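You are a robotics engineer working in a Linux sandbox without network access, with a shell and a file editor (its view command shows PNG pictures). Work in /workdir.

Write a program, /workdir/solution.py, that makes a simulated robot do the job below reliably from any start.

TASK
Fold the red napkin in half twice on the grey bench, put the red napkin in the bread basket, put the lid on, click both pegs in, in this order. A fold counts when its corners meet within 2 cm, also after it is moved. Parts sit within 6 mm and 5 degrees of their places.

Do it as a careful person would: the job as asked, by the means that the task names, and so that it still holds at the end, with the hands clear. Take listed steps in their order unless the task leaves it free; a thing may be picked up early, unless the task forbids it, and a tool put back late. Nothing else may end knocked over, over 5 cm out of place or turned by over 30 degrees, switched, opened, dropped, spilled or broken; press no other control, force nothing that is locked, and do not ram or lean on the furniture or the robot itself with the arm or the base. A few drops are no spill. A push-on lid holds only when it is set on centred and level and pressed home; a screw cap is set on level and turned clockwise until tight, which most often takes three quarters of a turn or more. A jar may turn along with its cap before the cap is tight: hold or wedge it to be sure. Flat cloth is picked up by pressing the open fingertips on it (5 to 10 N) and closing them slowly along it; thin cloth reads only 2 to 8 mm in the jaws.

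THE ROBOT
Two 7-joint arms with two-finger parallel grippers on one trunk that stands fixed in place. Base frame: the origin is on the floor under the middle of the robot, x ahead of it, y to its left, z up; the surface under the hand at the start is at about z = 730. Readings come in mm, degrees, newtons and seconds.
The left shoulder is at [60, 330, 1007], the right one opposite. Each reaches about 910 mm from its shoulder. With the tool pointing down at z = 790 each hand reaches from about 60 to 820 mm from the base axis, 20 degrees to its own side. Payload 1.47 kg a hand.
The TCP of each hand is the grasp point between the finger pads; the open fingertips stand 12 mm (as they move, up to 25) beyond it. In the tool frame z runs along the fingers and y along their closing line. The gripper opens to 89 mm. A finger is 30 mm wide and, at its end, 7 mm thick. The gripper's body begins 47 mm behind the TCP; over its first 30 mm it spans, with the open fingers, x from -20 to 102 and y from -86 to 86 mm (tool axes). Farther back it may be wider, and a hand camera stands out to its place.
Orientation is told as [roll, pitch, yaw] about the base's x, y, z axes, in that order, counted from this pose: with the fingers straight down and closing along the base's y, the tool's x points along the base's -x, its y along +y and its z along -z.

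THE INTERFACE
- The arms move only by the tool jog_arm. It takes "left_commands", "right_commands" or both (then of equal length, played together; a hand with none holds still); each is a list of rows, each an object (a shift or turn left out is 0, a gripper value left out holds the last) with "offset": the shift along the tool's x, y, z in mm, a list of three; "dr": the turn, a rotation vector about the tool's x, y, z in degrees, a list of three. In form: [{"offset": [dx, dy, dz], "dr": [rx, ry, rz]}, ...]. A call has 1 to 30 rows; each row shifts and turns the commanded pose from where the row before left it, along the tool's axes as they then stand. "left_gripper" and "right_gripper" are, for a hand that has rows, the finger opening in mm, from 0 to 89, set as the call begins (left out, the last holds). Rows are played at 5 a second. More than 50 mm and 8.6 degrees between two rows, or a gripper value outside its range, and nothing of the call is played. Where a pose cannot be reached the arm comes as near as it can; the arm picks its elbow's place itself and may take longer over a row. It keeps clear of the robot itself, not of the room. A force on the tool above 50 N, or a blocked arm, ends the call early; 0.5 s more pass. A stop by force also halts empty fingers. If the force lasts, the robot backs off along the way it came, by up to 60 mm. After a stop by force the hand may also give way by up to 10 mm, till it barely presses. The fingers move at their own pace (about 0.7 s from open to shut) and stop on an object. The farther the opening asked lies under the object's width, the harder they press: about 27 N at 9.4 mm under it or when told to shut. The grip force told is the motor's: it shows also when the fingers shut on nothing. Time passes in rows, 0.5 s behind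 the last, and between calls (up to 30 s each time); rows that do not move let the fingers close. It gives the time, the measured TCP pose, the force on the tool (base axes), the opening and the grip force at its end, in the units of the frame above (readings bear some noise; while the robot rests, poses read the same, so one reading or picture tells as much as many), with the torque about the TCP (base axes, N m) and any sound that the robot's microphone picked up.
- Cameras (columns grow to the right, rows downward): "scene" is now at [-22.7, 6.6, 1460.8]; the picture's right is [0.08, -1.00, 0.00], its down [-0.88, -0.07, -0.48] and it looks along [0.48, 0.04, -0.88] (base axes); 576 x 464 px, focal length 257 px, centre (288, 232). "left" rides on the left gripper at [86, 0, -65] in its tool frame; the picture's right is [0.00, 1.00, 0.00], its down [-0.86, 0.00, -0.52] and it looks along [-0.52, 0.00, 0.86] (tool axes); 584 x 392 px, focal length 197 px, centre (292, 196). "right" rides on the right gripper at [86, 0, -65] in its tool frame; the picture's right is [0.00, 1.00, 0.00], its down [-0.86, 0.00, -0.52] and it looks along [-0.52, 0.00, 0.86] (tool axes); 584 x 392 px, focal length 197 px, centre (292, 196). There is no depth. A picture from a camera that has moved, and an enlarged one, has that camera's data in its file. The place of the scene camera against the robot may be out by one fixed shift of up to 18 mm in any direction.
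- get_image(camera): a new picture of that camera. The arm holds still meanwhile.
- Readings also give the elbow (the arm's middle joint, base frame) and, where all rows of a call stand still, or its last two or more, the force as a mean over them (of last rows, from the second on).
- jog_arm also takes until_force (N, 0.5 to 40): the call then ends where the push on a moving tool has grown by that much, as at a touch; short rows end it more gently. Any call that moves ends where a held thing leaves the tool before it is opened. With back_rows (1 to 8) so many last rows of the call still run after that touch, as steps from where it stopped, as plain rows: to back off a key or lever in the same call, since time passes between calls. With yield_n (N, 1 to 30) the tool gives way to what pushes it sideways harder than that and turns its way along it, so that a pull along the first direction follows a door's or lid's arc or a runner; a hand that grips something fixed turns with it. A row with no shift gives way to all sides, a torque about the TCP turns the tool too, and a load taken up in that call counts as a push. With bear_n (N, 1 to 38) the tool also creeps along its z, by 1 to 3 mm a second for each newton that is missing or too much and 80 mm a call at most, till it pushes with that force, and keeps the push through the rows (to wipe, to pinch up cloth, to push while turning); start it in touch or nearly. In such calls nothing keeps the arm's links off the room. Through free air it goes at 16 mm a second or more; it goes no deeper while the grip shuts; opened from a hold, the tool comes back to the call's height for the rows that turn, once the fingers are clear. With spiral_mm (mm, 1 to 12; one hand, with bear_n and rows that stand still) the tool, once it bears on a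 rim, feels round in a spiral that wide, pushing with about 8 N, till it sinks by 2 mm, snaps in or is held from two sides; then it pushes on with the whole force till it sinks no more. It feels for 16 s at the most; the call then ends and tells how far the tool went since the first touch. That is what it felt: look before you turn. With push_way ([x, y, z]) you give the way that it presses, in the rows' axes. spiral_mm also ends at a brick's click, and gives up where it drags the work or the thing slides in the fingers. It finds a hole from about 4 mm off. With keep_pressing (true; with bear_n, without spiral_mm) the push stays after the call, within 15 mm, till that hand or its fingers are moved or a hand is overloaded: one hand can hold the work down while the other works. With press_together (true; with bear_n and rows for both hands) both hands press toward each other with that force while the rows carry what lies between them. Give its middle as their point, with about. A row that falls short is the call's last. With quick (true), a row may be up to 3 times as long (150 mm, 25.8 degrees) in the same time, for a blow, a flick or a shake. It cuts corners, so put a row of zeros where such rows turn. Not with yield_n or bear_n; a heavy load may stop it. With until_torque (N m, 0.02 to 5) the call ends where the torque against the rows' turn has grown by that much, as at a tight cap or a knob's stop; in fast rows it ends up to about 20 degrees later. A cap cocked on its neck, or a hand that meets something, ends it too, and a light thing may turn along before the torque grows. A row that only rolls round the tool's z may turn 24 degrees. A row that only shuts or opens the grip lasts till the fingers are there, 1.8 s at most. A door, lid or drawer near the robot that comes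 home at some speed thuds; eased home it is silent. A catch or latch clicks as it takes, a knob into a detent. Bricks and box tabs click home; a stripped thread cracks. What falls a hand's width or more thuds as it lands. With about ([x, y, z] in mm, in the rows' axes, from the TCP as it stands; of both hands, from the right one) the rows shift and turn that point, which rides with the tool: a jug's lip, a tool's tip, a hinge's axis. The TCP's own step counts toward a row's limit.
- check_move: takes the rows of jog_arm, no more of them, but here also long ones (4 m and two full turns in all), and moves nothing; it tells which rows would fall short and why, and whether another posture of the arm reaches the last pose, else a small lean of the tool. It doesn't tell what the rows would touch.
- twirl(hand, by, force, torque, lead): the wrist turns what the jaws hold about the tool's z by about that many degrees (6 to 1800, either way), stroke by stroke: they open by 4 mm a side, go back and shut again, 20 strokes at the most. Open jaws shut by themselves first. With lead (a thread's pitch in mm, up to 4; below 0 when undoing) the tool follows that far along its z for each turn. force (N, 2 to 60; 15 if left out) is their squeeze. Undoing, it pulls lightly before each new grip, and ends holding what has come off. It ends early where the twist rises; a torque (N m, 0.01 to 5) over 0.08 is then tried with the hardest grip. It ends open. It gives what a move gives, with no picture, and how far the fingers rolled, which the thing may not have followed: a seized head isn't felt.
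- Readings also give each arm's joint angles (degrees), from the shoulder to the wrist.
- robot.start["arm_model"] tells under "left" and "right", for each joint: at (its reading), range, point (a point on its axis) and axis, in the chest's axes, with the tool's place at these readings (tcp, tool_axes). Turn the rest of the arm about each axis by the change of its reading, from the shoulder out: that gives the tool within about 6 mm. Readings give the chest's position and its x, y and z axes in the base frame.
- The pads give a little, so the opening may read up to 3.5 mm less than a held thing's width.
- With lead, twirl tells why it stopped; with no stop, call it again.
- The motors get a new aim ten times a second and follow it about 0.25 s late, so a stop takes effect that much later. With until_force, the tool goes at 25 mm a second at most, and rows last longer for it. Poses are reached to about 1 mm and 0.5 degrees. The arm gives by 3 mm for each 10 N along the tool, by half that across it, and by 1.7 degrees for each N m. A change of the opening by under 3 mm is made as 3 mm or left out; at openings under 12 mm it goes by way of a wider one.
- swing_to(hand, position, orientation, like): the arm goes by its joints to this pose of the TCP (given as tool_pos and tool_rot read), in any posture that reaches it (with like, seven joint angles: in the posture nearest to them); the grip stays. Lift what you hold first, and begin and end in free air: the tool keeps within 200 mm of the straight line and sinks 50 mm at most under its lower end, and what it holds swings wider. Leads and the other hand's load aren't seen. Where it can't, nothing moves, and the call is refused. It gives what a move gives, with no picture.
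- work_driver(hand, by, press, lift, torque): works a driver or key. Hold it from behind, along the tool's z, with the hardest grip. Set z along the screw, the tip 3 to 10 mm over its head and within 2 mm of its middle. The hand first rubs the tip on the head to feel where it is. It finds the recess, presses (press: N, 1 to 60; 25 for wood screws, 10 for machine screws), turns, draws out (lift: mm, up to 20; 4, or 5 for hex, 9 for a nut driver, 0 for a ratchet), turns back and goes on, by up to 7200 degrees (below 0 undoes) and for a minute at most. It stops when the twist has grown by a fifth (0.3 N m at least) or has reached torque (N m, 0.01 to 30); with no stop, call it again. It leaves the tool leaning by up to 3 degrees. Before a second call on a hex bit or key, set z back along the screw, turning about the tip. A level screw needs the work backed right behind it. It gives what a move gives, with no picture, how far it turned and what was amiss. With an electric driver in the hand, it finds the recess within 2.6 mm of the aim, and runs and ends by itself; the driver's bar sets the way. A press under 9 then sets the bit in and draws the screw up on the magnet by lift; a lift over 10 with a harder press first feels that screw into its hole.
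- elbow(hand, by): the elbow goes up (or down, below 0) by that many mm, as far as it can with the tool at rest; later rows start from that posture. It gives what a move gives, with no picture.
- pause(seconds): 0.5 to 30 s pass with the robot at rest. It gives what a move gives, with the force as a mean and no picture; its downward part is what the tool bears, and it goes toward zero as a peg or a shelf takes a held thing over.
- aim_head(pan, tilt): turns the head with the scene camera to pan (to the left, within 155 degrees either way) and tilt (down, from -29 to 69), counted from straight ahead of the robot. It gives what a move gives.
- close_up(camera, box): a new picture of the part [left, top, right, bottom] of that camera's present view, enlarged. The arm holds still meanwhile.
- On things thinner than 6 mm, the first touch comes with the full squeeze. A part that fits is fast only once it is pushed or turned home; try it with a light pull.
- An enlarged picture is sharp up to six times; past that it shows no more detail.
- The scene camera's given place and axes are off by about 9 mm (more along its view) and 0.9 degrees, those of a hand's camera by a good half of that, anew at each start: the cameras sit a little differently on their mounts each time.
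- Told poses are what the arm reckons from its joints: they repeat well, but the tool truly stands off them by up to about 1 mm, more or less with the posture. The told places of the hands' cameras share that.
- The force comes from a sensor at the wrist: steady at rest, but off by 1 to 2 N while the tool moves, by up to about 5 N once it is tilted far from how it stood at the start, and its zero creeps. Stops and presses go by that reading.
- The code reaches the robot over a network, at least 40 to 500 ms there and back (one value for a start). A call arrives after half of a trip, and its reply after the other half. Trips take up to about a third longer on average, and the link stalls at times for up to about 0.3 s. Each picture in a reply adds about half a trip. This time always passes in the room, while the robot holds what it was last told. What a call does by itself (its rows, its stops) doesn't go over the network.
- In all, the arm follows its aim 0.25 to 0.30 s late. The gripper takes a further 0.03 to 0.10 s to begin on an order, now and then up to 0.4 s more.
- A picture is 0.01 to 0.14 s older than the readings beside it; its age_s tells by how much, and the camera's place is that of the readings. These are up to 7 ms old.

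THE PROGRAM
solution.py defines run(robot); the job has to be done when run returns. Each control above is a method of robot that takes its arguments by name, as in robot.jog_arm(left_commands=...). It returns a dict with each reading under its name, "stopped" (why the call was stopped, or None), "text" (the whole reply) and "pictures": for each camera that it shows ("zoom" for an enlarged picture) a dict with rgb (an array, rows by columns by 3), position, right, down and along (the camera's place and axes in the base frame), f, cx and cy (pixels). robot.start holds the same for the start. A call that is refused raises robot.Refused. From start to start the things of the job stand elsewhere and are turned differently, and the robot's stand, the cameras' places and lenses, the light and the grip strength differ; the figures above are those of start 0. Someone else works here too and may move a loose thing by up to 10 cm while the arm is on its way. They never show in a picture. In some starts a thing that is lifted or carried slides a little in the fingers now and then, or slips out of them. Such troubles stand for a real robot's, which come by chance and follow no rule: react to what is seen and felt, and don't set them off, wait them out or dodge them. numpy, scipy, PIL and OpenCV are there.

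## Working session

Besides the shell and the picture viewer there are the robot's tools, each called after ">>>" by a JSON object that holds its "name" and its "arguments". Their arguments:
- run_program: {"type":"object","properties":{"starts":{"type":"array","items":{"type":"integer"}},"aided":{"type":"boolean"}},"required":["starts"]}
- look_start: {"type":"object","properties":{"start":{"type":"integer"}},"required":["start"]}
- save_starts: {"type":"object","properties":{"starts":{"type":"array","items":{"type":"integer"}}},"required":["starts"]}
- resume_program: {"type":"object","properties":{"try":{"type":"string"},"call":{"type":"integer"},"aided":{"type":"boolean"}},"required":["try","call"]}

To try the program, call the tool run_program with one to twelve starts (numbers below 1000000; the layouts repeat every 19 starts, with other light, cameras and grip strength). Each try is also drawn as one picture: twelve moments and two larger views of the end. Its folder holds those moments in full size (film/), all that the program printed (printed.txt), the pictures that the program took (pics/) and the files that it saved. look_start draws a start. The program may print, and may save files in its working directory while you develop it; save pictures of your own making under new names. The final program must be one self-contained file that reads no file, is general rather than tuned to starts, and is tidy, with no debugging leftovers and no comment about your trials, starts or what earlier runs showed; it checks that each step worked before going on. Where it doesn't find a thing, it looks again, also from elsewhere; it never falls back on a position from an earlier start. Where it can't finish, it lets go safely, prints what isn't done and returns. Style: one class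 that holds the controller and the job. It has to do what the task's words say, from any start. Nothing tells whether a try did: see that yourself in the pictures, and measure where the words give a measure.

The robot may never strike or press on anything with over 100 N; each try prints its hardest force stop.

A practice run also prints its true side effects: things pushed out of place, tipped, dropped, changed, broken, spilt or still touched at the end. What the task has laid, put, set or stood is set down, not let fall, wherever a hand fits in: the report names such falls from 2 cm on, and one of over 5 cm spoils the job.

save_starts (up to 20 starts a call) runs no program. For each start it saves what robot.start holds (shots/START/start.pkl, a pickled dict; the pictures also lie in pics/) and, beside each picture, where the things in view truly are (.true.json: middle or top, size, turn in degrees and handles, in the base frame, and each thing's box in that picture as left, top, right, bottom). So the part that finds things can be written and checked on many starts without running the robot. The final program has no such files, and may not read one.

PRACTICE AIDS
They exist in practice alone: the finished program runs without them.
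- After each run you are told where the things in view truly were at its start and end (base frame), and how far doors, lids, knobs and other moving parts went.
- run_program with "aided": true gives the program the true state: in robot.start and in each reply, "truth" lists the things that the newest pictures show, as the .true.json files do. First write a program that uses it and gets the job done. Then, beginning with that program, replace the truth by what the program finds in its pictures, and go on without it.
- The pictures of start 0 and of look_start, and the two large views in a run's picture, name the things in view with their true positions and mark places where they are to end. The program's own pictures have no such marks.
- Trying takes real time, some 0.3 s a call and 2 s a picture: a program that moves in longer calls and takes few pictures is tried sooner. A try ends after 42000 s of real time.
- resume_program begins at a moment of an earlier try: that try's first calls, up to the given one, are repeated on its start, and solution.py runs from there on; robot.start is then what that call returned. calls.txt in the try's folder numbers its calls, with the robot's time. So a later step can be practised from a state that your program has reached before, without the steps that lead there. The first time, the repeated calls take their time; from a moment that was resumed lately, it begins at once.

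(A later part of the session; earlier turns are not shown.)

View /workdir/view/m.png

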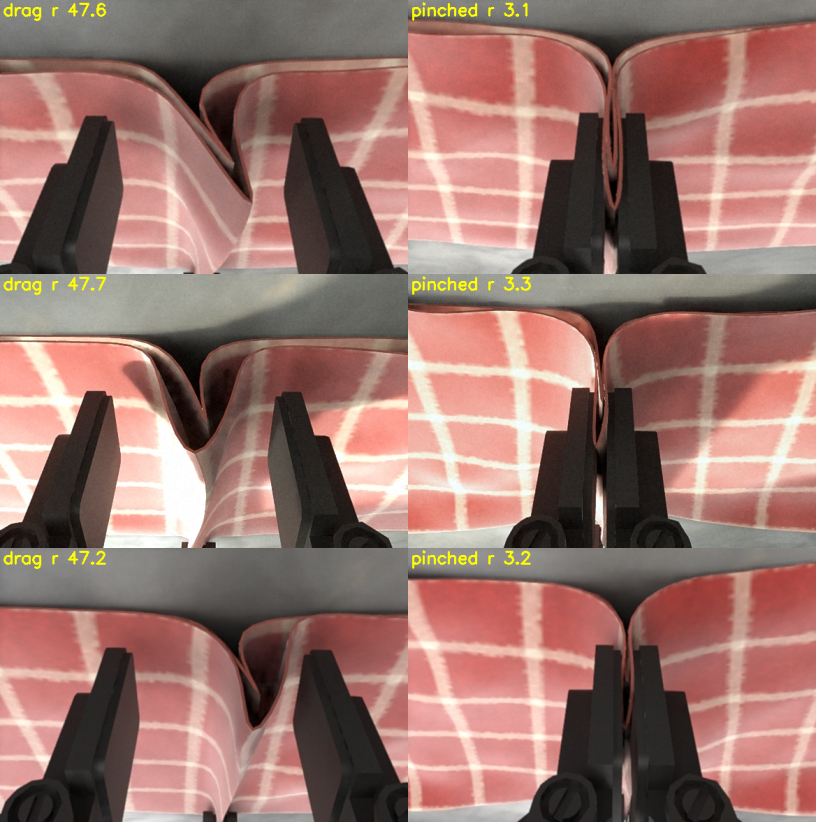

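```bash
cd /workdir; wc -l src/*.py dev/debug.py dev/k2.py dev/k5.py; cat src/a_geometry.py src/a_hand.py
```

```text
  212 src/a_geometry.py
   70 src/a_hand.py
  132 src/b_things.py
  174 src/c_cloth.py
  306 src/d_control.py
  237 src/e_rigid.py
  287 src/f_cloth.py
   92 dev/debug.py
   33 dev/k2.py
   25 dev/k5.py
 1568 total
"""Fold the napkin twice, lay it in the bread basket, put the lid on and click both pegs in."""
from types import SimpleNamespace

import cv2
import numpy as np
from scipy import ndimage, spatial
from scipy.optimize import least_squares
from scipy.spatial.transform import Rotation

# The robot (mm). Hand poses are those of the tip of the closed fingers.
HANDS = ('left', 'right')
SIDE = {'left': 1, 'right': -1}
SHOULDER = {'left': np.array([60., 330, 1007]), 'right': np.array([60., -330, 1007])}
TIP = 25.
ARM_REACH, ARM_SPAN, WRIST_BACK, WRIST_ASIDE = 634., 405., 272., 76.
TOOL_DOWN = np.diag([-1., 1, -1])
CAMERA_PLACE = np.array([86.4, 0, -89.7])
CAMERA_AXES = np.array([[0, -.8562, -.5166], [1, 0, 0], [0, -.5166, .8562]])
CAMERA_TILT = 31.1
PAD_HALF, PAD_SHORT = 15., 13.
BEND = .45
FREE_ROWS = 0.15
UP = np.array([0., 0, 1])

# The bench and the things on it (mm).
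BENCH_Z, BENCH_DEPTH, BENCH_HALF = 730., 600., 640.
SILL_OUT, SILL_LOW = 32., 905.
HOLE_OUT, BASKET_HOLE, LID_HOLE = 145., 4.5, 6.7
BLOCK_TOP, TAB_TOP, KNOB_TOP, RACK_TOP = 34., 5., 54., 25.
PEG_RADIUS, PEG_LENGTH, PEG_TOP = 10.5, 46., 66.5
KNOB_GRIP, PIN_GRIP, HEAD_GRIP = 34., 19., 14.
NAPKIN, CHECK, STRIPE = 340., 34., 6.
FIRST_FOLD = -60.


# ---------------------------------------------------------------- geometry

def vec(*parts):
    return np.array(parts, float)


def norm(v):
    return float(np.linalg.norm(v))


def unit(v):
    return np.asarray(v, float) / max(norm(v), 1e-9)


def at(p, height=0.):
    """The point that lies so high over the bench at p."""
    return vec(p[0], p[1], BENCH_Z + height)


def heading(degrees):
    return vec(np.cos(np.radians(degrees)), np.sin(np.radians(degrees)), 0)


def bearing(v):
    return float(np.degrees(np.arctan2(v[1], v[0])))


def across(v):
    return vec(-v[1], v[0], 0)


def wrap(degrees, period=360.):
    return (degrees + period / 2) % period - period / 2


def spin(degrees):
    """The matrix of a rotation vector given in degrees."""
    return Rotation.from_rotvec(np.radians(degrees)).as_matrix()


def tool_axes(yaw, lean=(0, 0, 0)):
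    """Tool axes for a yaw and a lean; the lean is the way, in degrees, that the fingers point."""
    return spin(-across(lean)) @ spin(UP * yaw) @ TOOL_DOWN


def yaw_and_lean(axes):
    z = axes[:, 2]
    lean = unit(vec(z[0], z[1], 0)) * np.degrees(np.arccos(np.clip(-z[2], -1, 1)))
    return bearing(-(spin(across(lean)) @ axes)[:, 0]), lean


def tip_rise(opening):
    """How far the fingertips draw back as the jaws open."""
    return 55 * (1 - np.sqrt(1 - (max(opening / 2 - 8.5, 0) / 55) ** 2))


# ---------------------------------------------------------------- pictures

def make_view(picture, mount=None):
    """A picture with its camera, corrected by the mount error (shift and turn, camera axes)."""
    axes = np.column_stack([picture[k] for k in ('right', 'down', 'along')]).astype(float)
    place = np.array(picture['position'], float)
    if mount is not None:
        place, axes = place + axes @ mount[:3], axes @ spin(mount[3:])
    return SimpleNamespace(rgb=np.asarray(picture['rgb']), place=place, axes=axes, f=picture['f'],
                           centre=vec(picture['cx'], picture['cy']))


def project(view, points):
    d = (np.asarray(points, float) - view.place) @ view.axes
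    return view.centre + view.f * d[..., :2] / np.maximum(d[..., 2:], 1e-6)


def lift_to(view, point, height):
    """Where the sight line through a point meets the level so high over the bench."""
    ray = np.asarray(point, float) - view.place
    return view.place + ray * (BENCH_Z + height - view.place[2]) / ray[..., 2:]


def make_grid(centre, half, step):
    """A map of the bench: rows run along x, columns along y."""
    half = np.broadcast_to(half, 2)
    x, y = (centre[k] + np.arange(-half[k], half[k] + step / 2, step) for k in (0, 1))
    return SimpleNamespace(origin=vec(x[0], y[0]), step=step, shape=(len(x), len(y)),
                           xy=np.stack(np.meshgrid(x, y, indexing='ij'), -1))


def cells(grid, points):
    """Row and column of points on a map."""
    return (np.asarray(points, float)[..., :2] - grid.origin) / grid.step


def sample(grid, image, points, order=1):
    return ndimage.map_coordinates(image, np.moveaxis(cells(grid, points), -1, 0), order=order, mode='nearest')


def top_view(view, grid, height=0.):
    """The picture laid on a level, and the part of that map that it shows clear of the fingers."""
    z = np.broadcast_to(BENCH_Z + np.asarray(height, float), grid.shape)
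    uv = project(view, np.dstack([grid.xy, z]))
    rows, columns = view.rgb.shape[:2]
    seen = ((uv[..., 0] > 1) & (uv[..., 0] < columns - 1) & (uv[..., 1] > 1)
            & (uv[..., 1] < min(rows - 1, view.centre[1] + FREE_ROWS * view.f)))
    uv = np.clip(uv - .5, -9, 9999).astype(np.float32)
    return cv2.remap(view.rgb, uv[..., 0], uv[..., 1], cv2.INTER_LINEAR).astype(np.float32), seen


def disc(radius):
    size = 2 * max(int(round(radius)), 1) + 1
    return cv2.getStructuringElement(cv2.MORPH_ELLIPSE, (size, size))


def morph(mask, operation, radius):
    return cv2.morphologyEx(mask.astype(np.uint8), operation, disc(radius)) > 0


def blobs(mask):
    """The connected parts of a mask, largest first."""
    labels, count = ndimage.label(mask)
    sizes = np.bincount(labels.ravel())[1:]
    return [labels == k + 1 for k in np.argsort(-sizes)[:min(count, 25)]]


def pad_edges(opening):
    """The far edge and the end of each finger pad, with a point on the pad (camera axes)."""
    edges = []
    for y in (-opening / 2, opening / 2):
        middle = (0, y, -PAD_SHORT - 20)
        edges.append([(-PAD_HALF, y, -PAD_SHORT - 5), (-PAD_HALF, y, -PAD_SHORT - 36), middle])
        edges.append([(4 - PAD_HALF, y, -PAD_SHORT), (PAD_HALF - 4, y, -PAD_SHORT), middle])
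    return (np.array(edges) - CAMERA_PLACE) @ CAMERA_AXES


def trace_edge(grey, start, end, inside):
    """Points of the straight outline of a dark pad that runs near the line from start to end."""
    normal = across(unit(end - start))[:2]
    normal *= -np.sign(normal @ (inside - start))
    along, offsets = np.linspace(0, 1, 41), np.arange(-60, 60.1, .5)
    points = start + along[:, None, None] * (end - start) + offsets[None, :, None] * normal
    profile = ndimage.map_coordinates(grey, [points[..., 1] - .5, points[..., 0] - .5], order=1, mode='nearest')
    slope = np.gradient(profile, axis=1)
    plain = np.roll(ndimage.maximum_filter1d(abs(slope), 24, axis=1), 22, axis=1) < 1.5
    votes = np.clip(slope / (profile + 12), 0, .03) * plain
    best, track = -1, None
    for slant in range(-20, 21):
        shifts = np.round((along - .5) * slant).astype(int)
        score = ndimage.gaussian_filter(np.mean([np.roll(v, -s) for v, s in zip(votes, shifts)], 0), 1.)[16:-16]
        if score.max() > best:
            best, track = score.max(), 16 + score.argmax() + shifts
    found = []
    for row, guess in enumerate(track):
        k = guess - 4 + slope[row, guess - 4:guess + 5].argmax()
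        before, peak, after = slope[row, k - 1:k + 2]
        if peak > max(.5, before, after):
            found.append(points[row, k] + normal * .25 * (before - after) / (before - 2 * peak + after))
    return np.reshape(found, (-1, 2))


def fit_mount(view, opening):
    """The error of a hand camera's mount from the open fingers in its picture, and the fit's miss in pixels."""
    def pixels(points, mount):
        d = (points - mount[:3]) @ spin(mount[3:])
        return view.centre + view.f * d[..., :2] / d[..., 2:]

    def misses(mount):
        lines = pixels(edges, mount)
        parts = [(found - a) @ across(unit(b - a))[:2] for (a, b, _), found in zip(lines, traced)]
        return np.concatenate(parts + [mount[:3] * .07, mount[3:] * .7])

    edges = pad_edges(opening)
    grey = ndimage.gaussian_filter(view.rgb.mean(2), 1.)
    mount = np.zeros(6)
    for _ in range(3):
        traced = [trace_edge(grey, *line) for line in pixels(edges, mount)]
        traced = [found if len(found) >= 20 else found[:0] for found in traced]
        mount = least_squares(misses, mount, loss='soft_l1', f_scale=.3).x
    return mount, float(np.percentile(abs(misses(mount)[:-6]), 70)) if all(map(len, traced)) else np.inf


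# ---------------------------------------------------------------- the hand's shape and reach

def make_pose(tip, yaw, lean=(0, 0, 0)):
    return SimpleNamespace(tip=vec(*tip), yaw=float(yaw), lean=vec(*lean), axes=tool_axes(yaw, lean))


def shifted(pose, shift):
    return make_pose(pose.tip + shift, pose.yaw, pose.lean)


def between(a, b, share):
    return make_pose(a.tip + share * (b.tip - a.tip), a.yaw + share * (b.yaw - a.yaw), a.lean + share * (b.lean - a.lean))


def outward(hand, point):
    return unit(at(point) - at(SHOULDER[hand]))


def wrist_yaw(hand, point, yaw):
    """The same yaw, counted the way that the wrist can roll to it, and its distance from mid range."""
    middle = bearing(outward(hand, point)) + 180
    return middle + wrap(yaw - middle), abs(wrap(yaw - middle))


def overreach(hand, pose):
    """How far beyond the arm's reach a pose lies (below 0: within)."""
    z, arm = pose.axes[:, 2], pose.tip - SHOULDER[hand]
    return norm(arm - WRIST_BACK * z - WRIST_ASIDE * unit(arm - z * (arm @ z))) - ARM_REACH


def cramp(hand, pose):
    """By how much a pose lies too near to the shoulder (below 0: not)."""
    return -overreach(hand, pose) - ARM_SPAN


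def lean_apart(gap):
    """By how many degrees two hands lean away from each other when their tips are so near."""
    return float(np.clip(.25 * (185 - gap), 0, 20))


def fingertips(pose, opening):
    """The corners of both fingertips."""
    corners = [(x, side * y, -tip_rise(opening)) for x in (-PAD_HALF, PAD_HALF) for side in (-1, 1)
               for y in (opening / 2, opening / 2 + 7)]
    return pose.tip + np.array(corners) @ pose.axes.T


def hull(pose, opening):
    """Points on the outside of a hand; the first eight are the fingertips."""
    links = [(x, side * (52 + .39 * opening) * share, z) for x in (-12, 12) for side in (-1, 1)
             for z, share in ((-45, .66), (-70, 1))]
    palm = [(x, y, z) for x in (-24, 34) for y in (-50, 50) for z in range(-72, -180, -25)]
    camera = [(x, y, z) for x, z in ((85, -88), (111, -110), (98, -126)) for y in (-16, 16)]
    box = [(-56, y, z) for y in (-19, 19) for z in (-105, -126, -147)]
    wrist = [(*((56 if z == -190 else 40) * heading(a)[:2]), z) for a in range(0, 360, 45) for z in range(-190, -330, -22)]
    return np.vstack([fingertips(pose, opening), pose.tip + np.array(links + palm + camera + box + wrist) @ pose.axes.T])


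def box_distance(points, centre, yaw, half, rounding=0.):
    """The distance of points from a box that lies on the bench (below 0: inside)."""
    d = (np.asarray(points, float)[..., :2] - centre[:2]) @ np.column_stack([heading(yaw), heading(yaw + 90)])[:2]
    q = abs(d) - vec(*half) + rounding
    return np.linalg.norm(np.maximum(q, 0), axis=-1) + np.minimum(q.max(-1), 0) - rounding


def weave_distance(points, thing):
    return np.minimum(box_distance(points, thing.centre, thing.yaw, (thing.half, thing.half), 35),
                      box_distance(points, thing.centre, thing.yaw, (HOLE_OUT + 14, 17)))
```

```bash
cd /workdir; cat src/d_control.py
```

```text
class Job:
    """The controller and the job. A step that goes wrong raises RuntimeError and is tried again."""

    def __init__(self, robot):
        self.robot = robot
        self.state = dict(robot.start)
        self.mount = {}
        self.wall = None
        self.lid = self.basket = self.rack = None
        self.pegs = []
        self.heap = self.lane = np.zeros((0, 2))
        self.zone = self.way = None
        self.snaps = 0
        self.chance = np.random.default_rng(0)

    # ------------------------------------------------------------ moving

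    def pose(self, hand):
        axes = Rotation.from_euler('xyz', self.state[hand + '_tool_rot'], degrees=True).as_matrix() @ TOOL_DOWN
        tip = vec(*self.state[hand + '_tool_pos']) + TIP * axes[:, 2]
        yaw, lean = yaw_and_lean(axes)
        rolled = bearing(outward(hand, tip)) + 180 + SIDE[hand] * self.state[hand + '_joint angles'][6]
        return make_pose(tip, rolled + wrap(yaw - rolled), lean)

    def opening(self, hand):
        return self.state[hand + '_opening']

    def holding(self, hand):
        return self.opening(hand) > 1 and self.state[hand + '_finger_force'] > 10

    def force(self, hand):
        return vec(*self.state[hand + '_ft_force'])

    def wall_overlap(self, pose, opening):
        """How far a hand would stand in the safety margin of the wall and its sill (below 0: clear)."""
        if self.wall is None:
            return 0.
        points = hull(pose, opening)
        limit = np.clip(.35 * (SILL_LOW - points[:, 2]) - SILL_OUT - 10, -SILL_OUT - 10, -5)
        return float(np.max(points[:, 0] - self.wall - limit))

    def aim(self, hand, tip, yaw, opening=0, uneven=40.):
        """A pose at tip that leans as little as reach and wall allow, and at most by uneven toward one finger."""
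        pose, closing = make_pose(tip, wrist_yaw(hand, tip, yaw)[0]), heading(yaw + 90)
        for _ in range(60):
            if overreach(hand, pose) > 0:
                lean = pose.lean + outward(hand, tip)
            elif self.wall_overlap(pose, opening) > 0:
                lean = pose.lean + vec(1, 0, 0)
            elif cramp(hand, pose) > 0 and norm(pose.lean) < 20:
                lean = pose.lean - outward(hand, tip)
            else:
                break
            lean -= closing * (lean @ closing - np.clip(lean @ closing, -uneven, uneven))
            pose = make_pose(tip, pose.yaw, lean * min(1, 40 / max(norm(lean), 1)))
        return pose

    def strain(self, hand, pose, opening, but=()):
        """What speaks against a pose: 0 if it is upright, in easy reach and clear of everything."""
        points = hull(pose, opening)
        low = points[points[:, 2] < BENCH_Z + 62]
        room = self.clearance(low, but).min() if len(low) else 99
        roll = wrist_yaw(hand, pose.tip, pose.yaw)[1]
        beyond = max(overreach(hand, pose), self.wall_overlap(pose, opening), BENCH_Z + 6 - points[8:, 2].min())
        return (.5 * norm(pose.lean) + 6 * max(0, 6 - room) + max(0, roll - 150) + .5 * max(0, cramp(hand, pose) - 20)
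                + 100 * (roll > 170) + 100 * (beyond > 3))

    def hover(self, hand, pose, height, opening):
        """A pose over the given one, drawn toward the robot as far as reach and wall ask."""
        pose = shifted(pose, UP * height)
        while overreach(hand, pose) > 0:
            pose = shifted(pose, -3 * outward(hand, pose.tip))
        return shifted(pose, vec(-max(0, self.wall_overlap(pose, opening)), 0, 0))

    def jog(self, rows, grip=None, limit=False, **options):
        """Play rows for one or both hands. Gives the reason of a stop; one by overload counts as a fault, unless limit."""
        arguments = {hand + '_commands': hand_rows for hand, hand_rows in rows.items()}
        for hand in rows if grip is not None else ():
            arguments[hand + '_gripper'] = float(grip[hand] if isinstance(grip, dict) else grip)
        self.state.update(self.robot.jog_arm(**arguments, **options))
        stopped = self.state['stopped'] or ''
        self.snaps += any(line.startswith('heard') and 'snap' in line for line in self.state['text'].splitlines())
        if not limit and ('blocked' in stopped or 'passed its limit' in stopped):
            raise RuntimeError(stopped)
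        return stopped

    def hold(self, hands, rows=1, grip=None, **options):
        """Stand still, while the fingers move or the hands bear down."""
        return self.jog({hand: [{'offset': [0, 0, 0]}] * rows for hand in hands}, grip, **options)

    def track(self, start, end, count, opening):
        """So many steps from pose to pose, which give way to the wall."""
        poses = [between(start, end, k / count) for k in range(count + 1)]
        overlaps = [self.wall_overlap(pose, opening) for pose in poses]
        return [shifted(pose, vec(min(0, max(0, overlaps[0], overlaps[-1]) - overlap), 0, 0)) for pose, overlap in zip(poses, overlaps)]

    def move(self, ways, step=45., grip=None, settle=0, **options):
        """Take one or both hands through their poses together. Gives the reason of a stop, if any."""
        ways = {hand: [self.pose(hand)] + (way if isinstance(way, list) else [way]) for hand, way in ways.items()}
        rows = {hand: [] for hand in ways}
        for leg in range(len(next(iter(ways.values()))) - 1):
            ends = {hand: way[leg:leg + 2] for hand, way in ways.items()}
            count = 1 + int(max(max(norm(b.tip - a.tip) / step, np.hypot(b.yaw - a.yaw, norm(b.lean - a.lean)) / 8)
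                                for a, b in ends.values()))
            while True:
                tracks = {hand: self.track(a, b, count, self.opening(hand)) for hand, (a, b) in ends.items()}
                if all(norm(q.tip - p.tip) < 45.5 for poses in tracks.values() for p, q in zip(poses, poses[1:])):
                    break
                count += 1
            for hand, poses in tracks.items():
                for p, q in zip(poses, poses[1:]):
                    shift = q.tip - p.tip - TIP * (q.axes[:, 2] - p.axes[:, 2])
                    turn = Rotation.from_matrix(p.axes.T @ q.axes).as_rotvec()
                    rows[hand].append({'offset': (p.axes.T @ shift).tolist(), 'dr': np.degrees(turn).tolist()})
        rows = {hand: hand_rows + [{'offset': [0, 0, 0]}] * settle for hand, hand_rows in rows.items()}
        for first in range(0, len(next(iter(rows.values()))), 30):
            stopped = self.jog({hand: hand_rows[first:first + 30] for hand, hand_rows in rows.items()}, grip, **options)
            if stopped:
                return stopped
        return ''

    def go(self, ways, step=45., grip=None, settle=0, within=8.):
        """Move, and make sure that the hands arrive."""
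        goals = {hand: way[-1] if isinstance(way, list) else way for hand, way in ways.items()}
        for _ in range(3):
            stopped = self.move(ways, step, grip, settle)
            if not stopped and all(norm(self.pose(hand).tip - goal.tip) < within for hand, goal in goals.items()):
                return
            ways = self.remaining(ways) if stopped else goals
        raise RuntimeError('a hand does not get to its place')

    def remaining(self, ways):
        """What is left of the ways after a stop."""
        hand, way = next(iter(ways.items()))
        if not isinstance(way, list):
            return ways
        tip = self.pose(hand).tip
        detours = [norm(tip - a.tip) + norm(b.tip - tip) - norm(b.tip - a.tip) for a, b in zip(way, way[1:])]
        passed = next((k + 1 for k, detour in enumerate(detours) if detour < 2), 0)
        return {hand: way[passed:] for hand, way in ways.items()}

    def route(self, hand, goal, opening, height=110.):
        """The way up from the bench, across, and down to a pose."""
        start = self.pose(hand)
        return [self.hover(hand, pose, max(0, BENCH_Z + height - pose.tip[2]), opening) for pose in (start, goal)] + [goal]

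    def travel(self, goals, grip=None, height=110., settle=0):
        """Bring hands to their poses over the things on the bench."""
        widest = {hand: max(self.opening(hand), (grip[hand] if isinstance(grip, dict) else grip) or 0) for hand in goals}
        self.go({hand: self.route(hand, goal, widest[hand], height) for hand, goal in goals.items()}, grip=grip, settle=settle)

    def rest_pose(self, hand):
        return make_pose((400, SIDE[hand] * 440, 1010), 180 + SIDE[hand] * 90)

    def rest(self, *hands):
        """Bring hands out of the way, each to its own side."""
        goals = {hand: self.rest_pose(hand) for hand in hands}
        goals = {hand: goal for hand, goal in goals.items() if norm(self.pose(hand).tip - goal.tip) > 20}
        if goals:
            self.travel(goals)

    def make_room(self, hand, point):
        """Send the other hand away if it stands near where this one is to work."""
        other = HANDS[hand == 'left']
        if SIDE[hand] * (min(point[1], self.pose(hand).tip[1], key=lambda y: SIDE[hand] * y) - self.pose(other).tip[1]) < 330:
            self.rest(other)

    def straighten(self, hand):
        """Give an arm its plain elbow-up posture, high over the bench."""
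        now = self.pose(hand)
        place = vec(380, SIDE[hand] * 330, 1080)
        self.go({hand: [make_pose((min(now.tip[0], 450), now.tip[1], max(now.tip[2], 1000)), now.yaw, now.lean),
                        make_pose(place, now.yaw)]}, within=40.)
        self.state.update(self.robot.swing_to(hand=hand, position=(place + UP * TIP).tolist(),
                                              orientation=[0, 0, 180 + SIDE[hand] * 20], like=[5, -10, 0, 120, 0, 70, 0]))

    # ------------------------------------------------------------ looking

    def picture(self, hand, centre=None, half=None):
        """A picture by a hand's camera; with centre and half, enlarged to that part of the bench."""
        if centre is None:
            return make_view(self.robot.get_image(camera=hand)['pictures'][hand], self.mount[hand])
        pose, lens = self.pose(hand), self.lens[hand]
        camera = SimpleNamespace(place=pose.tip + pose.axes @ CAMERA_PLACE, axes=pose.axes @ CAMERA_AXES, f=lens.f, centre=lens.centre)
        uv = project(camera, [centre + half * heading(a) for a in range(0, 360, 30)])
        size = vec(*lens.rgb.shape[1::-1])
        low, high = np.clip(uv.min(0), 0, size), np.clip(uv.max(0), 0, size)
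        span = size * np.clip(((high - low) / size).max(), 1 / 6, 1)
        low = np.clip((low + high - span) / 2, 0, size - span)
        reply = self.robot.close_up(camera=hand, box=[int(round(v)) for v in (*low, *(low + span))])
        return make_view(reply['pictures']['zoom'], self.mount[hand])

    def viewpoint(self, hand, centre, distance, yaw=None, pitch=13.):
        """A pose that has the camera so far over centre, or as near to that as is safe."""
        yaw = 180 + SIDE[hand] * 90 if yaw is None else yaw
        for back in range(0, 200, 8):
            lean = vec(.15 * min(back, 110), 0, 0) - heading(yaw) * pitch
            tip = centre + vec(-back, 0, distance) - tool_axes(yaw, lean) @ CAMERA_PLACE
            pose = make_pose(tip, wrist_yaw(hand, tip, yaw)[0], lean)
            if max(overreach(hand, pose), self.wall_overlap(pose, 89)) <= 0:
                break
        return self.hover(hand, pose, 0, 89)

    def look(self, hand, centre, half, distance, yaw=None, pitch=13., grip=None):
        goal = self.viewpoint(hand, centre, distance, yaw, pitch)
        self.make_room(hand, goal.tip)
        self.travel({hand: goal}, grip, settle=2)
        return self.picture(hand, centre, half)

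    def calibrate(self):
        """Find how each hand camera truly sits, from the open fingers in its picture."""
        self.lens = {hand: make_view(self.robot.get_image(camera=hand)['pictures'][hand]) for hand in HANDS}
        if min(self.opening(hand) for hand in HANDS) < 88:
            self.hold(HANDS, 4, grip=89)
        for hand in HANDS:
            (u, v), f, fits = self.lens[hand].centre, self.lens[hand].f, []
            for _ in range(5):
                box = [int(u - .68 * f), int(v - .08 * f), int(u + .68 * f), int(v + .83 * f)]
                fits.append(fit_mount(make_view(self.robot.close_up(camera=hand, box=box)['pictures']['zoom']), self.opening(hand)))
                if fits[-1][1] < .3:
                    break
                self.go({hand: shifted(self.pose(hand), vec(-25, SIDE[hand] * 40, 10))}, settle=2)
            mount, miss = min(fits, key=lambda fit: fit[1])
            self.mount[hand] = mount if miss < .5 else np.zeros(6)

    def bench_grid(self, step=2.):
        return make_grid((self.wall - BENCH_DEPTH / 2, 0), (BENCH_DEPTH / 2 - 4, BENCH_HALF + 120), step)

    def survey(self, shift=0.):
        """Map the bench from high above: wall, lid, basket, rack, pegs and napkin."""
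        high = lambda hand, y: make_pose((440 + shift, y + shift, 1130), 180 + SIDE[hand] * 90)
        self.travel({'left': high('left', 540), 'right': high('right', -480)}, settle=2)
        views = [self.picture(hand) for hand in HANDS]
        self.travel({'left': high('left', 130)}, settle=2)
        views.append(self.picture('left'))
        self.wall = find_wall(views) or self.wall
        if self.wall is None:
            raise RuntimeError('the far edge of the bench is not seen')
        grid = self.bench_grid()
        sightings = [(view, weave) for view in views for weave in find_weave(view, grid)]
        sightings.sort(key=lambda pair: (not pair[1].whole, norm(at(pair[0].place) - pair[1].centre)))
        found = {}
        for view, weave in sightings:
            if all(norm(weave.centre - other.centre) > 150 for other in found.values()):
                found.setdefault('lid' if has_knob(view, weave.centre) else 'basket', weave)
        if len(found) < 2:
            raise RuntimeError('the lid or the basket is not seen')
        self.lid = SimpleNamespace(**vars(found['lid']), half=129., level=TAB_TOP, hole=LID_HOLE)
        self.basket = SimpleNamespace(**vars(found['basket']), half=123., level=BLOCK_TOP, hole=BASKET_HOLE)
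        self.locate('right', self.basket)
        self.locate('left', self.lid)
        racks = [(view, rack) for view in views for rack in find_racks(view, grid, (self.lid, self.basket))]
        if racks:
            self.rack = min(racks, key=lambda pair: norm(at(pair[0].place) - pair[1].centre))[1]
        self.pegs = []
        for view in views:
            self.note_pegs(view, grid, forget=False)
        self.heap = max((find_napkin(view, grid) for view in views), key=len)

    def note_pegs(self, view, grid, forget=True):
        """Enter the pegs that a picture shows in the map, and strike out those that it shows to be gone."""
        found = [peg for peg in find_pegs(view, grid) if self.wall - BENCH_DEPTH < peg.centre[0] < self.wall]
        if forget:
            shown = ndimage.binary_erosion(top_view(view, grid)[1], iterations=int(12 / grid.step)).astype(float)
            self.pegs = [peg for peg in self.pegs if not sample(grid, shown, [peg.centre], 0)[0]]
        for peg in found:
            twins = [other for other in self.pegs if norm(other.centre - peg.centre) < 18]
            if peg.whole or not twins:
                self.pegs = [other for other in self.pegs if all(other is not twin for twin in twins)] + [peg]
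        return found

    def locate(self, hand, thing):
        """Measure the lid or the basket by its two holes."""
        for shift in ((0, 0, 0), (30, 0, 0), (-30, 30, 0)):
            view = self.look(hand, at(thing.centre + shift, thing.level), 195, 390)
            pair = find_hole_pair(view, thing.centre, thing.level, thing.hole)
            if pair:
                vars(thing).update(vars(pair))
                return view
            weaves = find_weave(self.picture(hand), make_grid(thing.centre, 300, 2.))
            if weaves:
                thing.centre = min((weave.centre for weave in weaves), key=lambda centre: norm(centre - thing.centre))
        raise RuntimeError('the holes of the lid or the basket are not seen')

    def clearance(self, points, but=()):
        """The distance of points from the things on the bench."""
        distances = [weave_distance(points, thing) for thing in (self.lid, self.basket) if all(thing is not b for b in but)]
        distances += [box_distance(points, peg.centre, bearing(peg.way), (PEG_LENGTH / 2, PEG_RADIUS), 5)
                      for peg in self.pegs if all(peg is not b for b in but)]
        if self.rack:
            distances.append(box_distance(points, self.rack.centre, self.rack.yaw, (46, 17)))
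        return np.min(distances, 0)

    def free_spot(self, hands, room, cost, but=(), edge=None, back=110.):
        """The cheapest place within easy reach that has so much room around it, or None."""
        xy = self.bench_grid(5.).xy.reshape(-1, 2)
        fits = (self.clearance(xy, but) > room) & (xy[:, 0] > self.wall - BENCH_DEPTH + (edge or room))
        fits &= (xy[:, 0] < self.wall - back) & (abs(xy[:, 1]) < BENCH_HALF - (edge or room) * .6)
        for hand in hands:
            fits &= abs(np.linalg.norm(xy - SHOULDER[hand][:2], axis=1) - 450) < 225
        for taken in (self.heap, self.lane):
            if len(taken):
                fits[fits] = spatial.cKDTree(taken).query(xy[fits])[0] > room
        return at(xy[fits][np.argmin(cost(xy[fits]))]) if fits.any() else None
```

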